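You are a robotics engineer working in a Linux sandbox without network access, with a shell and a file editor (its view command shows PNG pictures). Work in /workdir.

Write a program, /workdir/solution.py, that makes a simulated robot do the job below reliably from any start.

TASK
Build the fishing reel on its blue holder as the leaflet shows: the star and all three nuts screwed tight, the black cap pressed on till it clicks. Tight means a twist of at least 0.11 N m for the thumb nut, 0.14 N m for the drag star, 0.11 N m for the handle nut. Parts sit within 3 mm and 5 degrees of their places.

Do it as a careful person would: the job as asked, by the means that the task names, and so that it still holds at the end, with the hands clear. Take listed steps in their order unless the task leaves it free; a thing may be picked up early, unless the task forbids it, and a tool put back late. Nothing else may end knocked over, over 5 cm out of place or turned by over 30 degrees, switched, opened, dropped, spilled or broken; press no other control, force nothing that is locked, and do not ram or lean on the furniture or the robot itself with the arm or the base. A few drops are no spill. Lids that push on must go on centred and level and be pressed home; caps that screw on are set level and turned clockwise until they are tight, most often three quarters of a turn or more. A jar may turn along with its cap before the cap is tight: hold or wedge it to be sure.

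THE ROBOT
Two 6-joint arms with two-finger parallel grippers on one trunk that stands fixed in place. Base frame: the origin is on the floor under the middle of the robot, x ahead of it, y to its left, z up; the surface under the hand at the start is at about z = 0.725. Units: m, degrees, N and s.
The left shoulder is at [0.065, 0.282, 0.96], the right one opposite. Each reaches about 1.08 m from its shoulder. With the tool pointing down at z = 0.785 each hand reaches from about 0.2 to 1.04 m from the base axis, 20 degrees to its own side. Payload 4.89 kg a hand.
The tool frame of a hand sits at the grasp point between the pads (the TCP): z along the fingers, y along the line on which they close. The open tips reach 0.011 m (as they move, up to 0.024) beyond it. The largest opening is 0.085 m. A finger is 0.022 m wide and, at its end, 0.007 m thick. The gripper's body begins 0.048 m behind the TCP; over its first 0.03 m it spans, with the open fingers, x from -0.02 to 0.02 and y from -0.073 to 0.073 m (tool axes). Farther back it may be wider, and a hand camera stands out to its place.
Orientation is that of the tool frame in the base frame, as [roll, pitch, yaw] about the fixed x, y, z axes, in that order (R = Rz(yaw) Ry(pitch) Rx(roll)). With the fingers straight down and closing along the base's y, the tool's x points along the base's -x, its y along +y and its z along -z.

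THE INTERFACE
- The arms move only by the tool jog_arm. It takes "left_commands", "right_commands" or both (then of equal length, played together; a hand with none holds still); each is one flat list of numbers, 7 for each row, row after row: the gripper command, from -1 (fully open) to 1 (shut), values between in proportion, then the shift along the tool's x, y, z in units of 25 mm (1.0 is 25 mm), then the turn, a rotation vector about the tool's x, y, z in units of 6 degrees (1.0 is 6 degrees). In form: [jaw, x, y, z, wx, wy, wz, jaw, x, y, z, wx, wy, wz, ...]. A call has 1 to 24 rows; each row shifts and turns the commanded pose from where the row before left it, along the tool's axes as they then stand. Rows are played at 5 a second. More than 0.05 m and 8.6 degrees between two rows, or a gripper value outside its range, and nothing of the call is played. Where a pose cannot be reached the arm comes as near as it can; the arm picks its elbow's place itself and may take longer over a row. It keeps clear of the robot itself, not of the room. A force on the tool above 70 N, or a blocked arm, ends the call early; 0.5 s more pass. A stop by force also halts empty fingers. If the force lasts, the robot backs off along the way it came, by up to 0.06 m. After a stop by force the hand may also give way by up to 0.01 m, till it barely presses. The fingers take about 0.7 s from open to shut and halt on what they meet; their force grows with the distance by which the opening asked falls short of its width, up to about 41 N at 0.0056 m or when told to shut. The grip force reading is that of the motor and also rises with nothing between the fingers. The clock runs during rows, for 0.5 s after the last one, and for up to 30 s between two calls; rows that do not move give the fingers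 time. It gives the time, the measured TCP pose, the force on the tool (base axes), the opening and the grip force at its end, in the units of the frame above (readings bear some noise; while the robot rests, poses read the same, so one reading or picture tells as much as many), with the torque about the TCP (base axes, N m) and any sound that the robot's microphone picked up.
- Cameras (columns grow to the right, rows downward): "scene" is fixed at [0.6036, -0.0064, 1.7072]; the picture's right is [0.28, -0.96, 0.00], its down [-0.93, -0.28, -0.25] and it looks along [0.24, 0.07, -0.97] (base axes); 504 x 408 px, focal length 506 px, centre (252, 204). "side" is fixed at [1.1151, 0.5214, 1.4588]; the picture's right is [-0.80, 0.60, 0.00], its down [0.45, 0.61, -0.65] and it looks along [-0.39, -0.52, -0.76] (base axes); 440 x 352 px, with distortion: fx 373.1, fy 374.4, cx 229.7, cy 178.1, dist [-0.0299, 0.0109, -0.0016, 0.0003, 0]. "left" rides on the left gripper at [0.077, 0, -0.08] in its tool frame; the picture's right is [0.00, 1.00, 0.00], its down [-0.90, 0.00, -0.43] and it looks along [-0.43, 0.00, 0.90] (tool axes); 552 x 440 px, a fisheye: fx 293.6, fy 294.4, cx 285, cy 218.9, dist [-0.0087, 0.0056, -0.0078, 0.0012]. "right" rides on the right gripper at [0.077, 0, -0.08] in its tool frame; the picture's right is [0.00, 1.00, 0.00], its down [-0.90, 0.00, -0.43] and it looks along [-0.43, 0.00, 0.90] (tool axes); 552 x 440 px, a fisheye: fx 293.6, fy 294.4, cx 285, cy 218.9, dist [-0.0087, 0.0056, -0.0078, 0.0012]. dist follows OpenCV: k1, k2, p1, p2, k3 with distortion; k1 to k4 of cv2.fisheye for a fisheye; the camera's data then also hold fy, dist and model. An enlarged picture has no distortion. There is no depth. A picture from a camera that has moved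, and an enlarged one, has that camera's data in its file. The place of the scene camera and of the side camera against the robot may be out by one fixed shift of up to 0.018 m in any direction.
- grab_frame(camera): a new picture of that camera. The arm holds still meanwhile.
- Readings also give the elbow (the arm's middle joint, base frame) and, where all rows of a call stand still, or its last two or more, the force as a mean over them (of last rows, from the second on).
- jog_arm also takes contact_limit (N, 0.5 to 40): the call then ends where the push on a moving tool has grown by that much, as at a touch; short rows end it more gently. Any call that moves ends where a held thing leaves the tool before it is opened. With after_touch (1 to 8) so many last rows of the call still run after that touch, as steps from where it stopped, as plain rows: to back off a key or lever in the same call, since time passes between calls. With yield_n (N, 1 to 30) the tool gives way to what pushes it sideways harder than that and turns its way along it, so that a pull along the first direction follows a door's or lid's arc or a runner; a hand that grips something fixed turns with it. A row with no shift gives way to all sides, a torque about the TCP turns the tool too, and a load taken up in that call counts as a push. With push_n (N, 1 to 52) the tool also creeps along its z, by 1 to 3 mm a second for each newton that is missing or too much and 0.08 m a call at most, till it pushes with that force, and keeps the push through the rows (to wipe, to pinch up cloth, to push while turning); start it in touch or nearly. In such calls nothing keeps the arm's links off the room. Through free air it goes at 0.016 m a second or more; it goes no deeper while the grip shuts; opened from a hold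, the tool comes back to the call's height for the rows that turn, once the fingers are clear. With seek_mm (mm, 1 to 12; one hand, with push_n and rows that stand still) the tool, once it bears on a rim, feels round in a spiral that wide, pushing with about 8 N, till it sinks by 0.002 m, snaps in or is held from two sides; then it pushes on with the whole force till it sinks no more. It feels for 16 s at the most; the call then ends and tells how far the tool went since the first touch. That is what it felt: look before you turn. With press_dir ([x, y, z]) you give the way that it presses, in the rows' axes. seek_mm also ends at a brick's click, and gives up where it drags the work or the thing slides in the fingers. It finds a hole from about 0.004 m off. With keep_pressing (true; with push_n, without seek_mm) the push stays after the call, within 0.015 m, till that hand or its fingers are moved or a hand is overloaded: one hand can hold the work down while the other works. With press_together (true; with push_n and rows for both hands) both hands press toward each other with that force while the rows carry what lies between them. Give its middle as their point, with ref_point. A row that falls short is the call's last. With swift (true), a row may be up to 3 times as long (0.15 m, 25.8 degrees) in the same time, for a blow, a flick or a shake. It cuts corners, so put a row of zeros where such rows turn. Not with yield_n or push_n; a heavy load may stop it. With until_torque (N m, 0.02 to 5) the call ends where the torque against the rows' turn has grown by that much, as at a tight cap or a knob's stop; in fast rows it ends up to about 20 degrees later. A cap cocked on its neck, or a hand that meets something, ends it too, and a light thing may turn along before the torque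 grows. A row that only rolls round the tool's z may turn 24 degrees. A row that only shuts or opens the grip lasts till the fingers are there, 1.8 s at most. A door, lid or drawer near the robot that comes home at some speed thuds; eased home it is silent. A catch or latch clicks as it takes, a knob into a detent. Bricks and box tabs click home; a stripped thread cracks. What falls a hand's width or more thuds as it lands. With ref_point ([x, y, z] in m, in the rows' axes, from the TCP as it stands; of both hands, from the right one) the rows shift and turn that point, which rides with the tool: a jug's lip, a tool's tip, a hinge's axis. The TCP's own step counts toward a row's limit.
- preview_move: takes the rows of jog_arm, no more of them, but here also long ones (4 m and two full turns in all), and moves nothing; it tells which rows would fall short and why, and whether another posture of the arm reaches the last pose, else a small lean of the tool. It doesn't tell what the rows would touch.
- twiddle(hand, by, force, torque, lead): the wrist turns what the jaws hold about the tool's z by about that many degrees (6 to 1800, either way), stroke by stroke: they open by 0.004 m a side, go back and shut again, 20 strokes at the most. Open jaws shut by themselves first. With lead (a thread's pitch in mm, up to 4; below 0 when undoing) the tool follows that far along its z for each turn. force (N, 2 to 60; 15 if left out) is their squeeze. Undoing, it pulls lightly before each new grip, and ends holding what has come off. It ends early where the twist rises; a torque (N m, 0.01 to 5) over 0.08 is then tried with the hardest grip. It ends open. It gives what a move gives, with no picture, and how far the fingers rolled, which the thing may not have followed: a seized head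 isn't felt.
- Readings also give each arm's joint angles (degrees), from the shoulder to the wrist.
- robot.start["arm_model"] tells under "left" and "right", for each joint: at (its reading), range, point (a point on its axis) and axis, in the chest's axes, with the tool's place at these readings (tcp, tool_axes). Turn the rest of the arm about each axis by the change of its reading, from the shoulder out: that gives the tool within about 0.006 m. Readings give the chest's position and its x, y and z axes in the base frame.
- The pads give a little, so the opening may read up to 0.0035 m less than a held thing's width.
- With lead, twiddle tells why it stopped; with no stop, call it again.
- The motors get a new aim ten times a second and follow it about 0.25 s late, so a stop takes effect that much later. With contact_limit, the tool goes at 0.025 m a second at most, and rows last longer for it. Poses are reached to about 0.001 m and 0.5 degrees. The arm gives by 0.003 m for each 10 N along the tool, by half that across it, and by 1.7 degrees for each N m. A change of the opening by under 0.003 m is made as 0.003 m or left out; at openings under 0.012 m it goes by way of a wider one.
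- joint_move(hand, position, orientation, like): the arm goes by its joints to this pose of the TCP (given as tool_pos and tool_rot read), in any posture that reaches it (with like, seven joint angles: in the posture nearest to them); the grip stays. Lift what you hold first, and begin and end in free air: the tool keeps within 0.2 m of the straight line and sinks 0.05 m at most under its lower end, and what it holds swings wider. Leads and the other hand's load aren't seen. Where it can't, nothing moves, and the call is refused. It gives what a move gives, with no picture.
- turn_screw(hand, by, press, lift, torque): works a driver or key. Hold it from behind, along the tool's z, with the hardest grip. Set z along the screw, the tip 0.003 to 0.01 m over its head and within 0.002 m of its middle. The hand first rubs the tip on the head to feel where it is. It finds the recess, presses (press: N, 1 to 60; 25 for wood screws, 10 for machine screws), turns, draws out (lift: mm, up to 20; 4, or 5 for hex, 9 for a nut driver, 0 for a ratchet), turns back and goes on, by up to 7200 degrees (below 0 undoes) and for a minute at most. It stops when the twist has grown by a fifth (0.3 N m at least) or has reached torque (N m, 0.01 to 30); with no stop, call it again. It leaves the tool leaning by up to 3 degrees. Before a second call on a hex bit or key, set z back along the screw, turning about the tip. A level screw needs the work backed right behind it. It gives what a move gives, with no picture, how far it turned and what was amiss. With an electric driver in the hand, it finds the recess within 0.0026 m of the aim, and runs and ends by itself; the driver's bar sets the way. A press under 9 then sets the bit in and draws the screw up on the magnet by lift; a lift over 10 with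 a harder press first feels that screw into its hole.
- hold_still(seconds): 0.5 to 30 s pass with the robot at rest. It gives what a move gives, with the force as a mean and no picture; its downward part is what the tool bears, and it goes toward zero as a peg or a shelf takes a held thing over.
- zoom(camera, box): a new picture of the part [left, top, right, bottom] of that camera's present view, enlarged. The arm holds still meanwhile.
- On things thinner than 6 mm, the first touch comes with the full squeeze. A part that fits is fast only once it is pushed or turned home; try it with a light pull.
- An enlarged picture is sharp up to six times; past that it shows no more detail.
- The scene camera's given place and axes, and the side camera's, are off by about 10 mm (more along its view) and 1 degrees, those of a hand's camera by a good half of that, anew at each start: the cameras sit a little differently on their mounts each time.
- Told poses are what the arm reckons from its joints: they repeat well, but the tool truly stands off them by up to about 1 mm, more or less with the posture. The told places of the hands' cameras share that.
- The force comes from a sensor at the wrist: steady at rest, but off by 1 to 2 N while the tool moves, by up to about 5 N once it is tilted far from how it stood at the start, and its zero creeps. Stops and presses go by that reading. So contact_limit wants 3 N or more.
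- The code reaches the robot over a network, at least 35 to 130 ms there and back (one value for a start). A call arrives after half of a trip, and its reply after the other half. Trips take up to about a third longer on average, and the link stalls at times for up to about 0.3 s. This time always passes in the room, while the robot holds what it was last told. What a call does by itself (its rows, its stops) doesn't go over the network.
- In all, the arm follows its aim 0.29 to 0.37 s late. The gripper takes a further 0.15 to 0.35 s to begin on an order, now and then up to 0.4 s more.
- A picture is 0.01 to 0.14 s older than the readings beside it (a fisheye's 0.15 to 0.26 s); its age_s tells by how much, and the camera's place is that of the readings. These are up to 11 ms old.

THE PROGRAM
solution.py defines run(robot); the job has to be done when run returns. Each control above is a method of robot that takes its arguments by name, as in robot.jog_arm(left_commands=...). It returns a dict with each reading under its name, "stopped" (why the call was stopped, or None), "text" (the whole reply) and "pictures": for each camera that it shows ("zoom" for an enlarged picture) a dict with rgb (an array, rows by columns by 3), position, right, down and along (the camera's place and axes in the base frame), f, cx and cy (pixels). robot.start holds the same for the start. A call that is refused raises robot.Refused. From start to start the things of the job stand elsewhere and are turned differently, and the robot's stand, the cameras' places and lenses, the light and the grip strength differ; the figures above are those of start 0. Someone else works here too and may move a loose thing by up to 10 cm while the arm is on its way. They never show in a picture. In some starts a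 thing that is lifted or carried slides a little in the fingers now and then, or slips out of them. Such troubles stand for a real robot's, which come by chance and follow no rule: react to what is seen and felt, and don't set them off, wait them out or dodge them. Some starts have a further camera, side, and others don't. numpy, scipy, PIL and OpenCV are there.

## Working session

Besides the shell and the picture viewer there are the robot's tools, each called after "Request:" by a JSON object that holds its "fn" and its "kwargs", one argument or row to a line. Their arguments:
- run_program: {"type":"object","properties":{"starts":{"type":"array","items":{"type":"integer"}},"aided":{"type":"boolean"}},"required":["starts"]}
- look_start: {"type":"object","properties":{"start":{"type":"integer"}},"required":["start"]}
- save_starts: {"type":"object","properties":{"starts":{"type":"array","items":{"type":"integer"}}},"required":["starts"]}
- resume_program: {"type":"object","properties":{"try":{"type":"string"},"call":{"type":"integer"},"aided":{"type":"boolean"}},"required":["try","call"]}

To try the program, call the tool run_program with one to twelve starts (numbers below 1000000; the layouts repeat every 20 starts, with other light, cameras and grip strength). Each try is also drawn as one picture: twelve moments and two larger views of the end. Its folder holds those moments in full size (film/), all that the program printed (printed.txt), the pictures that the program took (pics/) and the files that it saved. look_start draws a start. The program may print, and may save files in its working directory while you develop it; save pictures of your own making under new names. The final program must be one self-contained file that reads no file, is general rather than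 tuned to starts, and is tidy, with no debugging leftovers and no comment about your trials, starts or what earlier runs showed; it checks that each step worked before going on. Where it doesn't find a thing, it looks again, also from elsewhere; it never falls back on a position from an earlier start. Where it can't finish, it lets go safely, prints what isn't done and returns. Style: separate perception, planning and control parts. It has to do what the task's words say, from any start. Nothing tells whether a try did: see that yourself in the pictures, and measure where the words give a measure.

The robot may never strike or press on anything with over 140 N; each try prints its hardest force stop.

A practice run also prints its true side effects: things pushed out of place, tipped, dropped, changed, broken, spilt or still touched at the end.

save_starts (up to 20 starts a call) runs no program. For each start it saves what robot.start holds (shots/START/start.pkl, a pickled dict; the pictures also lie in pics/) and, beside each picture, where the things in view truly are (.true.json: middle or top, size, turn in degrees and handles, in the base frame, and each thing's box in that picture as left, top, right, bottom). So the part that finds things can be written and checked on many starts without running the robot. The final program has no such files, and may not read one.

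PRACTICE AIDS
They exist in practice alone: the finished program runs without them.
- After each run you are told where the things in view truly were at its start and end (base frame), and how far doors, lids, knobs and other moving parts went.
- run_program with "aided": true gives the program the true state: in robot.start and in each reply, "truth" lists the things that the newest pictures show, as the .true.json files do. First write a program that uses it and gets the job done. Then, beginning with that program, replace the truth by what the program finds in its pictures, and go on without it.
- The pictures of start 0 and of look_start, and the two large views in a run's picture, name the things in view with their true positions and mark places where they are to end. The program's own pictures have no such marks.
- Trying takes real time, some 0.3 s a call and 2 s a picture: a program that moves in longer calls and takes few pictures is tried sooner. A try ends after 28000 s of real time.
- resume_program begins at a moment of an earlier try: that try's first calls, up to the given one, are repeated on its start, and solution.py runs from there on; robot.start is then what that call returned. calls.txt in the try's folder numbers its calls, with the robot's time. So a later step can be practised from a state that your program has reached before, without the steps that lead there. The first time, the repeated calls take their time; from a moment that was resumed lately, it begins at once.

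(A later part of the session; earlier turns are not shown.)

```bash
cd /workdir; ls; ls dev | head -100; wc -l src/*.py
```

```text
__pycache__
dev
pics
runs
shots
solution.py
src
src_bak_ctx10
src_bak_ctx4
src_bak_ctx5
src_bak_ctx6
src_bak_ctx9
start0
tmp
__pycache__
build.sh
cal1.py
ctl0.py
dims.py
drops.py
e1.py
ed.py
exp1.py
exp10.py
exp2.py
exp3.py
exp4.py
exp5.py
exp6.py
exp7.py
exp8.py
exp9.py
explib.py
fit2.py
fitshape.py
harness.py
mkdev.py
mont.py
peaks.py
reel.py
solution_023.py
solution_025.py
st1.py
strokes.py
strokes.sh
t_any.py
t_fake.py
t_plan.py
t_ps.py
t_ps2.py
t_r2.py
t_r3.py
t_right.py
t_sleeve.py
t_spot.py
t_stray.py
t_survey.py
t_sv.py
t_sv2.py
t_sv3.py
t_tz.py
tri0.py
v1.py
vis.py
    94 src/00_head.py
   209 src/10_solids.py
   100 src/20_shapes.py
   114 src/25_steps.py
   178 src/30_fit.py
    33 src/35_track.py
    75 src/37_anyhow.py
   166 src/40_survey.py
   145 src/45_bench.py
   428 src/50_plan.py
   249 src/60_control.py
   468 src/70_job.py
  2259 total
# NOTES (dev)
Leaflet order: 1 frame (already on holder) 2 spool 3 drive plate (shaft toward -y, studs at +-x) 4 ratchet (drive shaft)+pinion (centre shaft)
5 main gear 6 carbon 7 steel 8 carbon 9 steel washer 10 sleeve 11 cover 12 two thumb nuts 13 black cap (click) 14 star (screw) 15 crank 16 blue nut.
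Leaflet 'from above': crank drawn along y (same dir as centre->drive shaft).
Truth lists do not include the blue nut or the holder. Board top z=0.737, table 0.725. Board offset varies in 0.05 steps, never turned.
Fixed on pegs: plate, gear, ratchet, washers, star. Others are scattered (may be on table or tilted over the board edge), or on their own peg.
```

```bash
cd /workdir; cat src/00_head.py src/10_solids.py src/20_shapes.py src/25_steps.py
```

```text
"""Builds the fishing reel on its holder, in the order of the leaflet.

Lengths are millimetres, forces newtons and angles degrees; only the classes
Hand and Overhead deal in the robot's units.  The file runs from geometry and
the shapes of the parts through perception, planning and control to the job.
"""
import re
from contextlib import suppress
from dataclasses import dataclass, field, replace
from functools import cached_property, lru_cache
from itertools import islice, product, takewhile

import cv2
import numpy as np
from scipy.optimize import least_squares, linprog
from scipy.spatial import ConvexHull
from scipy.spatial.transform import Rotation

# ----------------------------------------------------------------------------
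# Geometry
# ----------------------------------------------------------------------------

UP = np.array([0.0, 0.0, 1.0])


class Trouble(Exception):
    """A step did not work."""


def turn(axis, degrees):
    """Rotation matrix about an axis."""
    axis = np.asarray(axis, float)
    return Rotation.from_rotvec(axis / np.linalg.norm(axis) * np.radians(degrees)).as_matrix()


def wrap(degrees, period=360.0):
    return (degrees + period / 2) % period - period / 2


def unit(v):
    return v / np.maximum(np.linalg.norm(v, axis=-1, keepdims=True), 1e-12)


class Pose:
    """A rigid placement: the columns of R are its axes, p is its origin."""

    def __init__(self, R=None, p=(0.0, 0.0, 0.0)):
        self.R = np.eye(3) if R is None else np.array(R, float)
        self.p = np.array(p, float)

    def __matmul__(self, other):
        return Pose(self.R @ other.R, self.R @ other.p + self.p)

    def __call__(self, points):
        return np.asarray(points, float) @ self.R.T + self.p

    def inverse(self):
        return Pose(self.R.T, -self.R.T @ self.p)

    def shifted(self, by):
        return Pose(self.R, self.p + np.asarray(by, float))

    def raised(self, by):
        return self.shifted((0.0, 0.0, by))

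    def swung(self, centre, degrees, axis=UP):
        """This pose turned about a line through a point."""
        R = turn(axis, degrees)
        return Pose(R @ self.R, R @ (self.p - centre) + centre)

    def toward(self, other, share):
        step = Rotation.from_matrix(self.R.T @ other.R).as_rotvec()
        return Pose(self.R @ Rotation.from_rotvec(share * step).as_matrix(), self.p + share * (other.p - self.p))

    @property
    def yaw(self):
        return np.degrees(np.arctan2(self.R[1, 0], self.R[0, 0]))

    @property
    def tilt(self):
        return np.degrees(np.arccos(np.clip(self.R[2, 2], -1, 1)))


def placed(x=0.0, y=0.0, z=0.0, yaw=0.0):
    return Pose(turn(UP, yaw), (x, y, z))


def tool_axes(heading, lean):
    """Fingers down and leaning by `lean` toward `heading`; the camera is on the other side."""
    return turn(UP, 180.0 + heading) @ turn((0, 1, 0), lean) @ turn((1, 0, 0), 180.0)


def angle_between(a, b):
    return np.degrees(Rotation.from_matrix(a.R.T @ b.R).magnitude())


def circle(radius, x=0.0, y=0.0):
    a = np.linspace(0, 2 * np.pi, 72, endpoint=False)
    return np.c_[x + radius * np.cos(a), y + radius * np.sin(a)]


def rectangle(x0, x1, y0, y1):
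    return np.array([(x0, y0), (x1, y0), (x1, y1), (x0, y1)], float)


def hull(*outlines):
    points = np.concatenate(outlines)
    return points[ConvexHull(points).vertices]


def along_outline(outline, step):
    """Evenly spaced points of a closed outline, and its direction at each."""
    sides = np.roll(outline, -1, 0) - outline
    lengths = np.linalg.norm(sides, axis=1)
    ends = np.cumsum(lengths)
    count = max(16, int(ends[-1] / step))
    at = (np.arange(count) + 0.5) * ends[-1] / count
    i = np.searchsorted(ends, at)
    directions = sides[i] / lengths[i, None]
    return outline[i] + directions * (at - ends[i] + lengths[i])[:, None], directions


def at_height(points, z):
    return np.c_[points, np.full(len(points), z)]


FACES = np.r_[at_height(circle(1.0)[::2], 0.0), [UP, -UP]]


@dataclass
class Block:
    """A convex prism; `shows` names those of its edges that can be relied on in a picture."""
    outline: np.ndarray
    low: float
    high: float
    shows: str = "top bottom sides"
    bevel: float = 0.0


class Shape:
    """A rigid thing made of blocks.  A hole is (x, y, radius, z of its mouth, 1 up or -1 down, bevel)."""

    def __init__(self, blocks, holes=()):
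        self.blocks = blocks
        layers = [at_height(b.outline, z) for b in blocks for z in (b.low, b.high)]
        self.corners = np.concatenate(layers)
        self.middle = (self.corners.min(0) + self.corners.max(0)) / 2
        self.radius = np.linalg.norm(self.corners - self.middle, axis=1).max()
        self.height = self.corners[:, 2].max()
        self.limits = [np.maximum(a @ FACES.T, b @ FACES.T).max(0) for a, b in zip(layers[::2], layers[1::2])]
        self.step = np.clip(self.radius / 14, 1.0, 2.0)
        rims = [(b.outline, z, up, 1, b.bevel) for b in blocks
                for name, z, up in (("top", b.high, 1), ("bottom", b.low, -1)) if name in b.shows]
        rims += [(circle(r, x, y)[::-1], z, up, 0, bevel) for x, y, r, z, up, bevel in holes]
        rows = [np.zeros((0, 8))]
        for outline, z, up, walled, bevel in rims:
            points, directions = along_outline(outline, self.step)
            inward = directions[:, ::-1] * (-1, 1)
            for inset, drop in {(bevel, 0.0), (0.0, bevel)}:
                rows.append(np.c_[at_height(points + inset * inward, z - up * drop), at_height(directions, 0.0),
                                  np.tile((up, walled), (len(points), 1))])
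        self.rims = np.concatenate(rows)

    @cached_property
    def centre(self):
        """The centre of mass."""
        volumes = [ConvexHull(b.outline).volume * (b.high - b.low) for b in self.blocks]
        return np.average([(*b.outline.mean(0), (b.low + b.high) / 2) for b in self.blocks], 0, volumes)

    @cached_property
    def skin(self):
        """Points all over the surface, closer together on small blocks."""
        points = []
        for b in self.blocks:
            centre = b.outline.mean(0)
            size = np.linalg.norm(b.outline - centre, axis=1).max()
            step = np.clip(size / 7, 3.0, 7.0)
            wall = np.r_[along_outline(b.outline, step)[0], b.outline[::1 + len(b.outline) // 12]]
            points += [at_height(wall, z) for z in np.linspace(b.low, b.high, 2 + int((b.high - b.low) / step))]
            for share in np.arange(1, size / step) * step / size:
                face = along_outline(centre + share * (b.outline - centre), step)[0]
                points += [at_height(face, b.low), at_height(face, b.high)]
        return np.concatenate(points)

    def edges(self, eye):
        """Points and directions of the edges that face an eye, all in the shape's own frame."""
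        points, directions, up, walled = self.rims[:, :3], self.rims[:, 3:6], self.rims[:, 6], self.rims[:, 7]
        sight = eye - points
        seen = (sight[:, 2] * up > 0) | (walled * np.sum(np.cross(directions, UP) * sight, 1) > 0)
        points, directions = [points[seen]], [directions[seen]]
        for b in self.blocks:
            if "sides" in b.shows:
                sides, sight = np.roll(b.outline, -1, 0) - b.outline, eye[:2] - b.outline
                facing = sides[:, 1] * sight[:, 0] > sides[:, 0] * sight[:, 1]
                heights = np.arange(b.low + 1.0, b.high - 0.9, self.step * 1.5)
                for corner in b.outline[facing != np.roll(facing, 1)]:
                    points.append(np.c_[np.tile(corner, (len(heights), 1)), heights])
                    directions.append(np.tile(UP, (len(heights), 1)))
        return np.concatenate(points), np.concatenate(directions)

    def reach_of_rays(self, starts, ends, grown):
        """How far along each ray (0 to 1) the shape, grown by a margin, is last left; -1 if it is missed."""
        far = np.full(len(starts), -1.0)
        rays = ends - starts
        nearest = np.clip(np.sum((self.middle - starts) * rays, 1) / np.sum(rays * rays, 1), 0, 1)
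        close = np.linalg.norm(starts + nearest[:, None] * rays - self.middle, axis=1) < self.radius + 2 * abs(grown)
        if close.any():
            offset, slope = starts[close] @ FACES.T - grown, rays[close] @ FACES.T
            slope[np.abs(slope) < 1e-9] = 1e-9
            for limits in self.limits:
                t = (limits - offset) / slope
                enter, leave = np.where(slope < 0, t, 0).max(1), np.where(slope > 0, t, 1).min(1)
                far[close] = np.maximum(far[close], np.where(enter < leave, leave, -1))
        return far


@dataclass(eq=False)
class Body:
    """A shape somewhere in the base frame."""
    shape: Shape
    pose: Pose

    def at(self, pose):
        return Body(self.shape, pose)

    @property
    def middle(self):
        return self.pose(self.shape.middle)

    @property
    def corners(self):
        return self.pose(self.shape.corners)

    @cached_property
    def relief(self):
        """The corner of a millimetre grid under the body, and the body's heights on that grid, with a margin."""
        low, high = np.floor(self.corners.min(0) - 3), np.ceil(self.corners.max(0) + 3)
        x, y = np.mgrid[low[0]:high[0], low[1]:high[1]]
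        cells, inverse = np.c_[x.ravel(), y.ravel()], self.pose.inverse()
        far = self.shape.reach_of_rays(inverse(at_height(cells, low[2])), inverse(at_height(cells, high[2])), 1.2)
        return low[:2].astype(int), np.where(far < 0, 0, low[2] + far * (high[2] - low[2])).reshape(x.shape)

    def hides(self, points, eye, grown):
        inverse = self.pose.inverse()
        return self.shape.reach_of_rays(inverse(points), inverse(eye), grown) > 0

    def share_inside(self, others, depth):
        """How much of the surface lies deep in other bodies."""
        points = self.pose(self.shape.skin[::1 + len(self.shape.skin) // 200])
        return sum(other.hides(points, points + 0.01, -depth).mean() for other in others)


def disc(radius):
    return cv2.getStructuringElement(cv2.MORPH_ELLIPSE, (2 * radius + 1,) * 2)


class Relief:
    """The height of everything on the table, on a millimetre grid."""
    ORIGIN, SIZE = np.array([200, -750]), (1100, 1500)

    def __init__(self, heights):
        self.heights, self.wider = heights, {}

    def with_bodies(self, bodies):
        heights = self.heights.copy()
        for body in bodies:
            corner, patch = body.relief
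            i, j = corner - self.ORIGIN
            window = heights[i:i + patch.shape[0], j:j + patch.shape[1]]
            np.maximum(window, patch, out=window)
        return Relief(heights)

    def widened(self, by):
        if by not in self.wider:
            self.wider[by] = Relief(cv2.dilate(self.heights, disc(by)))
        return self.wider[by]

    def without_margin(self):
        return Relief(cv2.erode(self.heights, disc(1)))

    def without_posts(self):
        return Relief(cv2.morphologyEx(self.heights, cv2.MORPH_OPEN, disc(7)))

    def under(self, points):
        cells = np.clip(np.rint(points[..., :2] - self.ORIGIN), 0, np.subtract(self.heights.shape, 1)).astype(int)
        return self.heights[cells[..., 0], cells[..., 1]]

    def gap(self, points):
        """How far points could sink before one of them touches."""
        return float(np.min(points[:, 2] - self.under(points)))


def dropped(body, ground, bias=(0.0, 0.0, 0.0)):
    """A body let down on a relief and tipped until it rests; `bias` shifts its centre of mass."""
    for _ in range(12):
        centre, points = body.pose(body.shape.centre) + bias, body.pose(body.shape.skin)
        x, y, _ = (points - centre).T
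        rise, *tip = linprog([1, 0, 0], np.c_[-np.ones_like(x), -y, x], points[:, 2] - ground.under(points),
                             bounds=[(None, None), (-0.1, 0.1), (-0.1, 0.1)]).x
        if np.hypot(*tip) < 0.004:
            break
        body = body.at(body.pose.swung(centre, np.degrees(np.hypot(*tip)), (*tip, 0.0)).raised(rise))
    return body.at(body.pose.raised(-ground.gap(body.pose(body.shape.skin))))


# ----------------------------------------------------------------------------
# The robot's hand and the reel.  A part's frame has its origin in the middle
# of its foot, z up, and its axes along the holder's when it is fitted.
# ----------------------------------------------------------------------------

TABLE_Z = 725.0
BOARD_Z = 737.0
CENTRE = (0.0, 0.0)
DRIVE = (0.0, -24.0)
STUDS = ((-33.4, 5.9), (33.4, 5.9))
PILLARS = ((-20.0, -28.6), (20.0, -28.6))
LOBED = hull(circle(40.0), circle(23.0, *DRIVE))


def rod(radius, low, high, at=CENTRE, shows="top bottom sides", bevel=0.0):
    return Block(circle(radius, *at), low, high, shows, bevel)


def bore(radius, height, bevel, at=CENTRE):
    """The two mouths of a hole that goes right through."""
    return [(*at, radius, height, 1, bevel), (*at, radius, 0.0, -1, bevel)]


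def ring(radius, height, bevel, bore_radius, bore_bevel):
    return Shape([rod(radius, 0.0, height, bevel=bevel)], bore(bore_radius, height, bore_bevel))


def star_point(degrees):
    outline = np.array([(8.0, -4.2), (22.6, -2.1), (25.0, 0.0), (22.6, 2.1), (8.0, 4.2)])
    return Block(outline @ turn(UP, degrees)[:2, :2].T, 0.2, 8.6, "top bottom")


HOLDER = Shape(
    [Block(rectangle(-50, 50, -50, 50), 0.0, 9.3, "top"), rod(39.8, 10.0, 23.8, shows="top"),
     rod(40.4, 21.0, 21.8, shows="top"), rod(2.5, 24.0, 103.0, shows="top sides"), rod(1.3, 103.0, 105.0, shows=""),
     Block(rectangle(36, 48, -24, 36), 40.0, 62.0, "")]
    + [rod(3.5, 10.0, 10.5, (x, y), "top") for x in (-42, 42) for y in (-42, 42)]
    + [rod(3.5, 24.0, 72.0, at, "top sides") for at in PILLARS]
    + [block for at in STUDS for block in (rod(4.0, 24.0, 72.0, at, "top sides"), rod(2.5, 72.0, 113.0, at, "sides"),
                                           rod(1.3, 113.0, 116.0, at, ""))])

BOARD = Shape([Block(rectangle(-160, 120, -325, 325), -12.0, 0.0, "top")])
NEST = Shape([Block(rectangle(52, 62, -30, 30) @ turn(UP, a)[:2, :2], 0.0, 8.0, "top") for a in range(0, 360, 90)])
PEG = Shape([rod(3.5, 0.0, 9.0)])

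SHAPES = {
    "spool": Shape([rod(28.0, 0.0, 3.0, bevel=0.5), rod(26.0, 3.0, 43.0, shows="sides"),
                    rod(28.0, 43.0, 46.0, bevel=0.5), rod(8.0, 46.0, 56.0, shows="top sides", bevel=0.5)],
                   bore(2.8, 56.0, 0.5)),
    "plate": Shape([Block(LOBED, 0.0, 4.0), rod(4.75, 4.0, 61.0, DRIVE), rod(2.5, 61.0, 78.0, DRIVE, "sides")],
                   bore(8.4, 4.0, 0.0) + bore(2.9, 4.0, 0.0, STUDS[0]) + bore(2.9, 4.0, 0.0, STUDS[1])),
    "ratchet": ring(12.8, 7.0, 0.0, 5.4, 0.8),
    "pinion": ring(6.3, 15.0, 0.0, 2.9, 0.7),
    "gear": ring(16.7, 10.0, 0.0, 5.4, 0.8),
    "carbon washer": ring(15.0, 1.8, 0.0, 5.4, 0.0),
    "steel washer": ring(15.0, 1.8, 0.4, 5.4, 0.4),
    "sleeve": ring(8.0, 20.5, 0.4, 5.3, 0.6),
    "cover": Shape([Block(LOBED, 0.0, 30.0), rod(9.0, 30.0, 41.0, shows="top sides", bevel=0.4),
                    Block(hull(circle(37.7), circle(20.7, *DRIVE)), 0.0, 0.5, "bottom")],
                   [(0, 0, 3.3, 41.0, 1, 0.4), (*DRIVE, 8.8, 30.0, 1, 0.0)]
                   + [(*at, 2.9, 30.0, 1, 0.0) for at in STUDS]),
    "thumb nut": ring(7.9, 13.0, 0.4, 2.9, 0.4),
    "cap": Shape([rod(11.9, 0.0, 13.5, bevel=0.6)], [(0, 0, 9.2, 0.0, -1, 1.0)]),
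    "star": Shape([rod(10.1, 0.0, 9.3, shows="top bottom", bevel=0.4)] + [star_point(a) for a in range(30, 390, 60)],
                  bore(5.3, 9.3, 0.5)),
    "crank": Shape([rod(9.0, 0.0, 8.4, bevel=0.4), Block(rectangle(-6, 6, -45, 45), 0.0, 3.0, "top bottom")]
                   + [block for y in (-42, 42)
                      for block in (rod(9.0, 6.5, 24.4, (0, y)), rod(6.0, 24.4, 27.6, (0, y), "top"))],
                   bore(2.9, 8.4, 0.4)),
    "handle nut": Shape([rod(7.95, 0.0, 13.7), rod(6.0, 13.7, 15.7, shows="top")], [(0, 0, 2.9, 0.0, -1, 0.0)]),
}

CAMERA_MOUNT = Pose(turn((0, 1, 0), -25.45) @ turn(UP, 90.0), (77.0, 0.0, -80.0))
SIDEWAYS = Pose([[0, 0, 1], [1, 0, 0], [0, 1, 0]])


def tip_depth(opening):
    """How far the finger tips reach past the grasp point."""
    return np.sqrt(57.1 ** 2 - (opening / 2 - 5) ** 2) - 32.46


@lru_cache(maxsize=None)
def hand_shape(opening):
    """The gripper as profiles in the tool's y and z, drawn out along its x."""
    y, z, knee = opening / 2, tip_depth(opening), 62 + 0.13 * opening
    finger = [(rectangle(y, y + 7.5, z - 37.5, z), 11),
              ([(y + 7, z - 40), (y + 14, z - 40), (y + 14, z - 10), (y + 11, z - 7), (y + 7, z - 7)], 7.5),
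              ([(y, z - 55), (y + 33, z - 57), (y + 33, z - 46), (y + 19, z - 36), (y, z - 37)], 14),
              ([(max(y, 7), z - 42), (y + 14, z - 42), (y + 14, z - 55), (max(y, 7), z - 55), (7, -70), (22, -78)], 20),
              ([(y + 20, z - 50), (y + 33, z - 50), (knee, -68), (knee, -90), (knee - 25, -90)], 10)]
    blocks = [Block(hull(np.multiply(profile, (side, 1))), -half, half) for profile, half in finger for side in (1, -1)]
    palm = [((-22, 22, -70, -48), -20, 20), ((-44, 44, -105, -66), -20, 20), ((-38, 38, -150, -95), -38, 38),
            ((-48, 48, -290, -150), -48, 48), ((-19, 19, -125, -77), -54, -20), ((-18, 18, -112, -74), 59, 98)]
    return Shape(blocks + [Block(rectangle(*box), low, high) for box, low, high in palm])


def fingers_in_view(tool, opening):
    return Body(Shape(hand_shape(round(opening)).blocks[:10]), tool @ SIDEWAYS)


@dataclass(frozen=True)
class Site:
    """Where a part is held: across a wall from `low` to `top`, at any heading or at the given ones.

    Coming from above, the finger tips go down to the height `tips`.
    """
    width: float
    low: float
    top: float
    tips: float = 0.0
    at: tuple = CENTRE
    headings: tuple = tuple(range(-180, 180, 5))
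    cost: float = 0.0
    frame: Pose = Pose()


SITES = {
    "spool": [Site(55.0, 0.0, 46.0, 30.0)],
    "plate": [Site(9.5, 14.0, 61.0, 36.0, DRIVE)],
    "ratchet": [Site(25.6, 0.0, 7.0, -2.5)],
    "pinion": [Site(12.8, 0.0, 15.0, 2.5)],
    "gear": [Site(33.6, 0.0, 10.0)],
    "carbon washer": [Site(30.0, 0.0, 1.8, -5.0)],
    "steel washer": [Site(30.0, 0.0, 1.8, -5.0)],
    "sleeve": [Site(16.0, 0.0, 20.5, 5.0)],
    "cover": [Site(18.0, 30.0, 41.0, 31.8)],
    "thumb nut": [Site(15.8, 0.0, 13.0, 2.5)],
    "cap": [Site(24.0, 0.0, 13.5, 6.0)],
    "star": [Site(50.0, 0.0, 8.6, headings=tuple(range(-180, 180, 60)))],
    "crank": [Site(18.0, 0.0, 8.0, 0.8, headings=(*range(-100, -79, 5), *range(80, 101, 5)))]
             + [Site(18.0, 6.5, 24.4, 10.0, (0.0, y), cost=1.0) for y in (-42.0, 42.0)],
    "handle nut": [Site(16.0, 0.0, 13.7, 2.5)],
}
TURNING_SITES = {kind: replace(SITES[kind][0], tips=tips)
                 for kind, tips in (("thumb nut", 6.5), ("star", 2.0), ("handle nut", 6.0))}
# Further sites for a part that has fallen over: the cover's body, the plate's faces, and the ends of a round part.
SPARE_SITES = {
    "cover": [Site(80.0, 0.0, 30.0, headings=(45, 90, 135, 225, 270, 315), cost=1.0)],
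    "plate": [Site(4.0, 16.0, 40.0, headings=(0, 180), cost=1.0,
                   frame=placed(z=2.0, yaw=yaw) @ Pose(turn((1, 0, 0), -90)))
              for yaw in range(-135, 136, 45)],
    **{kind: [Site(SHAPES[kind].height, -7.0, 7.0, headings=(0, 180), cost=1.0,
                   frame=SIDEWAYS.raised(SHAPES[kind].height / 2))]
       for kind in ("spool", "ratchet", "pinion", "gear", "sleeve", "thumb nut", "cap", "handle nut")},
}

# The turn about its axis after which a part looks the same; the others are round.
PERIODS = {"plate": 360.0, "cover": 360.0, "crank": 180.0, "star": 60.0}
# The parts that are the same either way up.
REVERSIBLE = {"ratchet", "pinion", "gear", "carbon washer", "steel washer", "sleeve", "thumb nut", "star"}


@dataclass(frozen=True)
class Step:
    """One part of the leaflet: its place on the holder, and the part whose shaft takes it.

    `entry` is the height of its foot where the close fit begins.  A part with a `twist` (N m) is
    screwed at least that tight and one with a `push` (N) is pressed on; until then it rests `proud` of its seat.
    """
    kind: str
    at: tuple
    seat: float
    entry: float
    onto: str
    proud: float = 0.0
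    twist: float = 0.0
    push: float = 0.0

    @property
    def drop(self):
        """How far the part may slide down its shaft by itself."""
        return min(10.0, self.entry - self.seat - 5.0)


LEAFLET = [
    Step("spool", CENTRE, 24.0, 105.0, "holder"),
    Step("plate", CENTRE, 72.0, 116.0, "holder"),
    Step("ratchet", DRIVE, 76.0, 135.0, "plate"),
    Step("pinion", CENTRE, 80.0, 105.0, "holder"),
    Step("gear", DRIVE, 83.0, 135.0, "plate"),
    Step("carbon washer", DRIVE, 93.0, 135.0, "plate"),
    Step("steel washer", DRIVE, 94.8, 135.0, "plate"),
    Step("carbon washer", DRIVE, 96.6, 135.0, "plate"),
    Step("steel washer", DRIVE, 98.4, 135.0, "plate"),
    Step("sleeve", DRIVE, 100.2, 135.0, "plate"),
    Step("cover", CENTRE, 76.0, 95.0, "plate"),
    Step("thumb nut", STUDS[0], 106.0, 116.0, "holder", 5.0, twist=0.11),
    Step("thumb nut", STUDS[1], 106.0, 116.0, "holder", 5.0, twist=0.11),
    Step("cap", CENTRE, 106.0, 117.0, "cover", 2.0, push=55.0),
    Step("star", DRIVE, 122.0, 135.0, "plate", 4.5, twist=0.14),
    Step("crank", DRIVE, 131.7, 151.0, "plate"),
    Step("handle nut", DRIVE, 141.0, 151.0, "plate", 4.5, twist=0.11),
]

# How high the board's pegs hold some of the parts.
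PERCHES = {"plate": 10.0, "ratchet": 5.0, "gear": 5.0, "carbon washer": 8.0, "steel washer": 8.0, "star": 4.0}

# Logarithms of red over green, of blue over green and of green, each against the board's wood.
PAINTS = {
    "wood": (0.0, 0.0, 0.0), "table": (-0.35, 0.21, 0.0), "grey": (-0.15, 0.35, -0.1), "black": (-0.15, 0.35, -1.0),
    "brass": (0.05, -0.45, -0.3), "gleam": (-0.17, -0.08, 0.45), "braid": (-0.35, -0.9, 0.0), "red": (0.8, 0.35, -1.3),
    "blue": (-0.7, 1.0, -0.9),
}
STEEL = {"grey": 1.0, "black": 0.6}
DARK = {"black": 1.0, "grey": 0.6}
BRASS = {"brass": 1.0, "gleam": 1.0, "braid": 0.6}
COLOURS = {
    "spool": {**BRASS, "braid": 1.0}, "plate": {**STEEL, "brass": 0.6}, "ratchet": DARK, "pinion": BRASS,
    "gear": BRASS, "carbon washer": DARK, "steel washer": STEEL, "sleeve": STEEL, "cover": {"red": 1.0},
    "thumb nut": STEEL, "cap": DARK, "star": BRASS, "crank": {"grey": 1.0, "black": 1.0},
    "handle nut": {"blue": 1.0, "black": 0.3},
}
```

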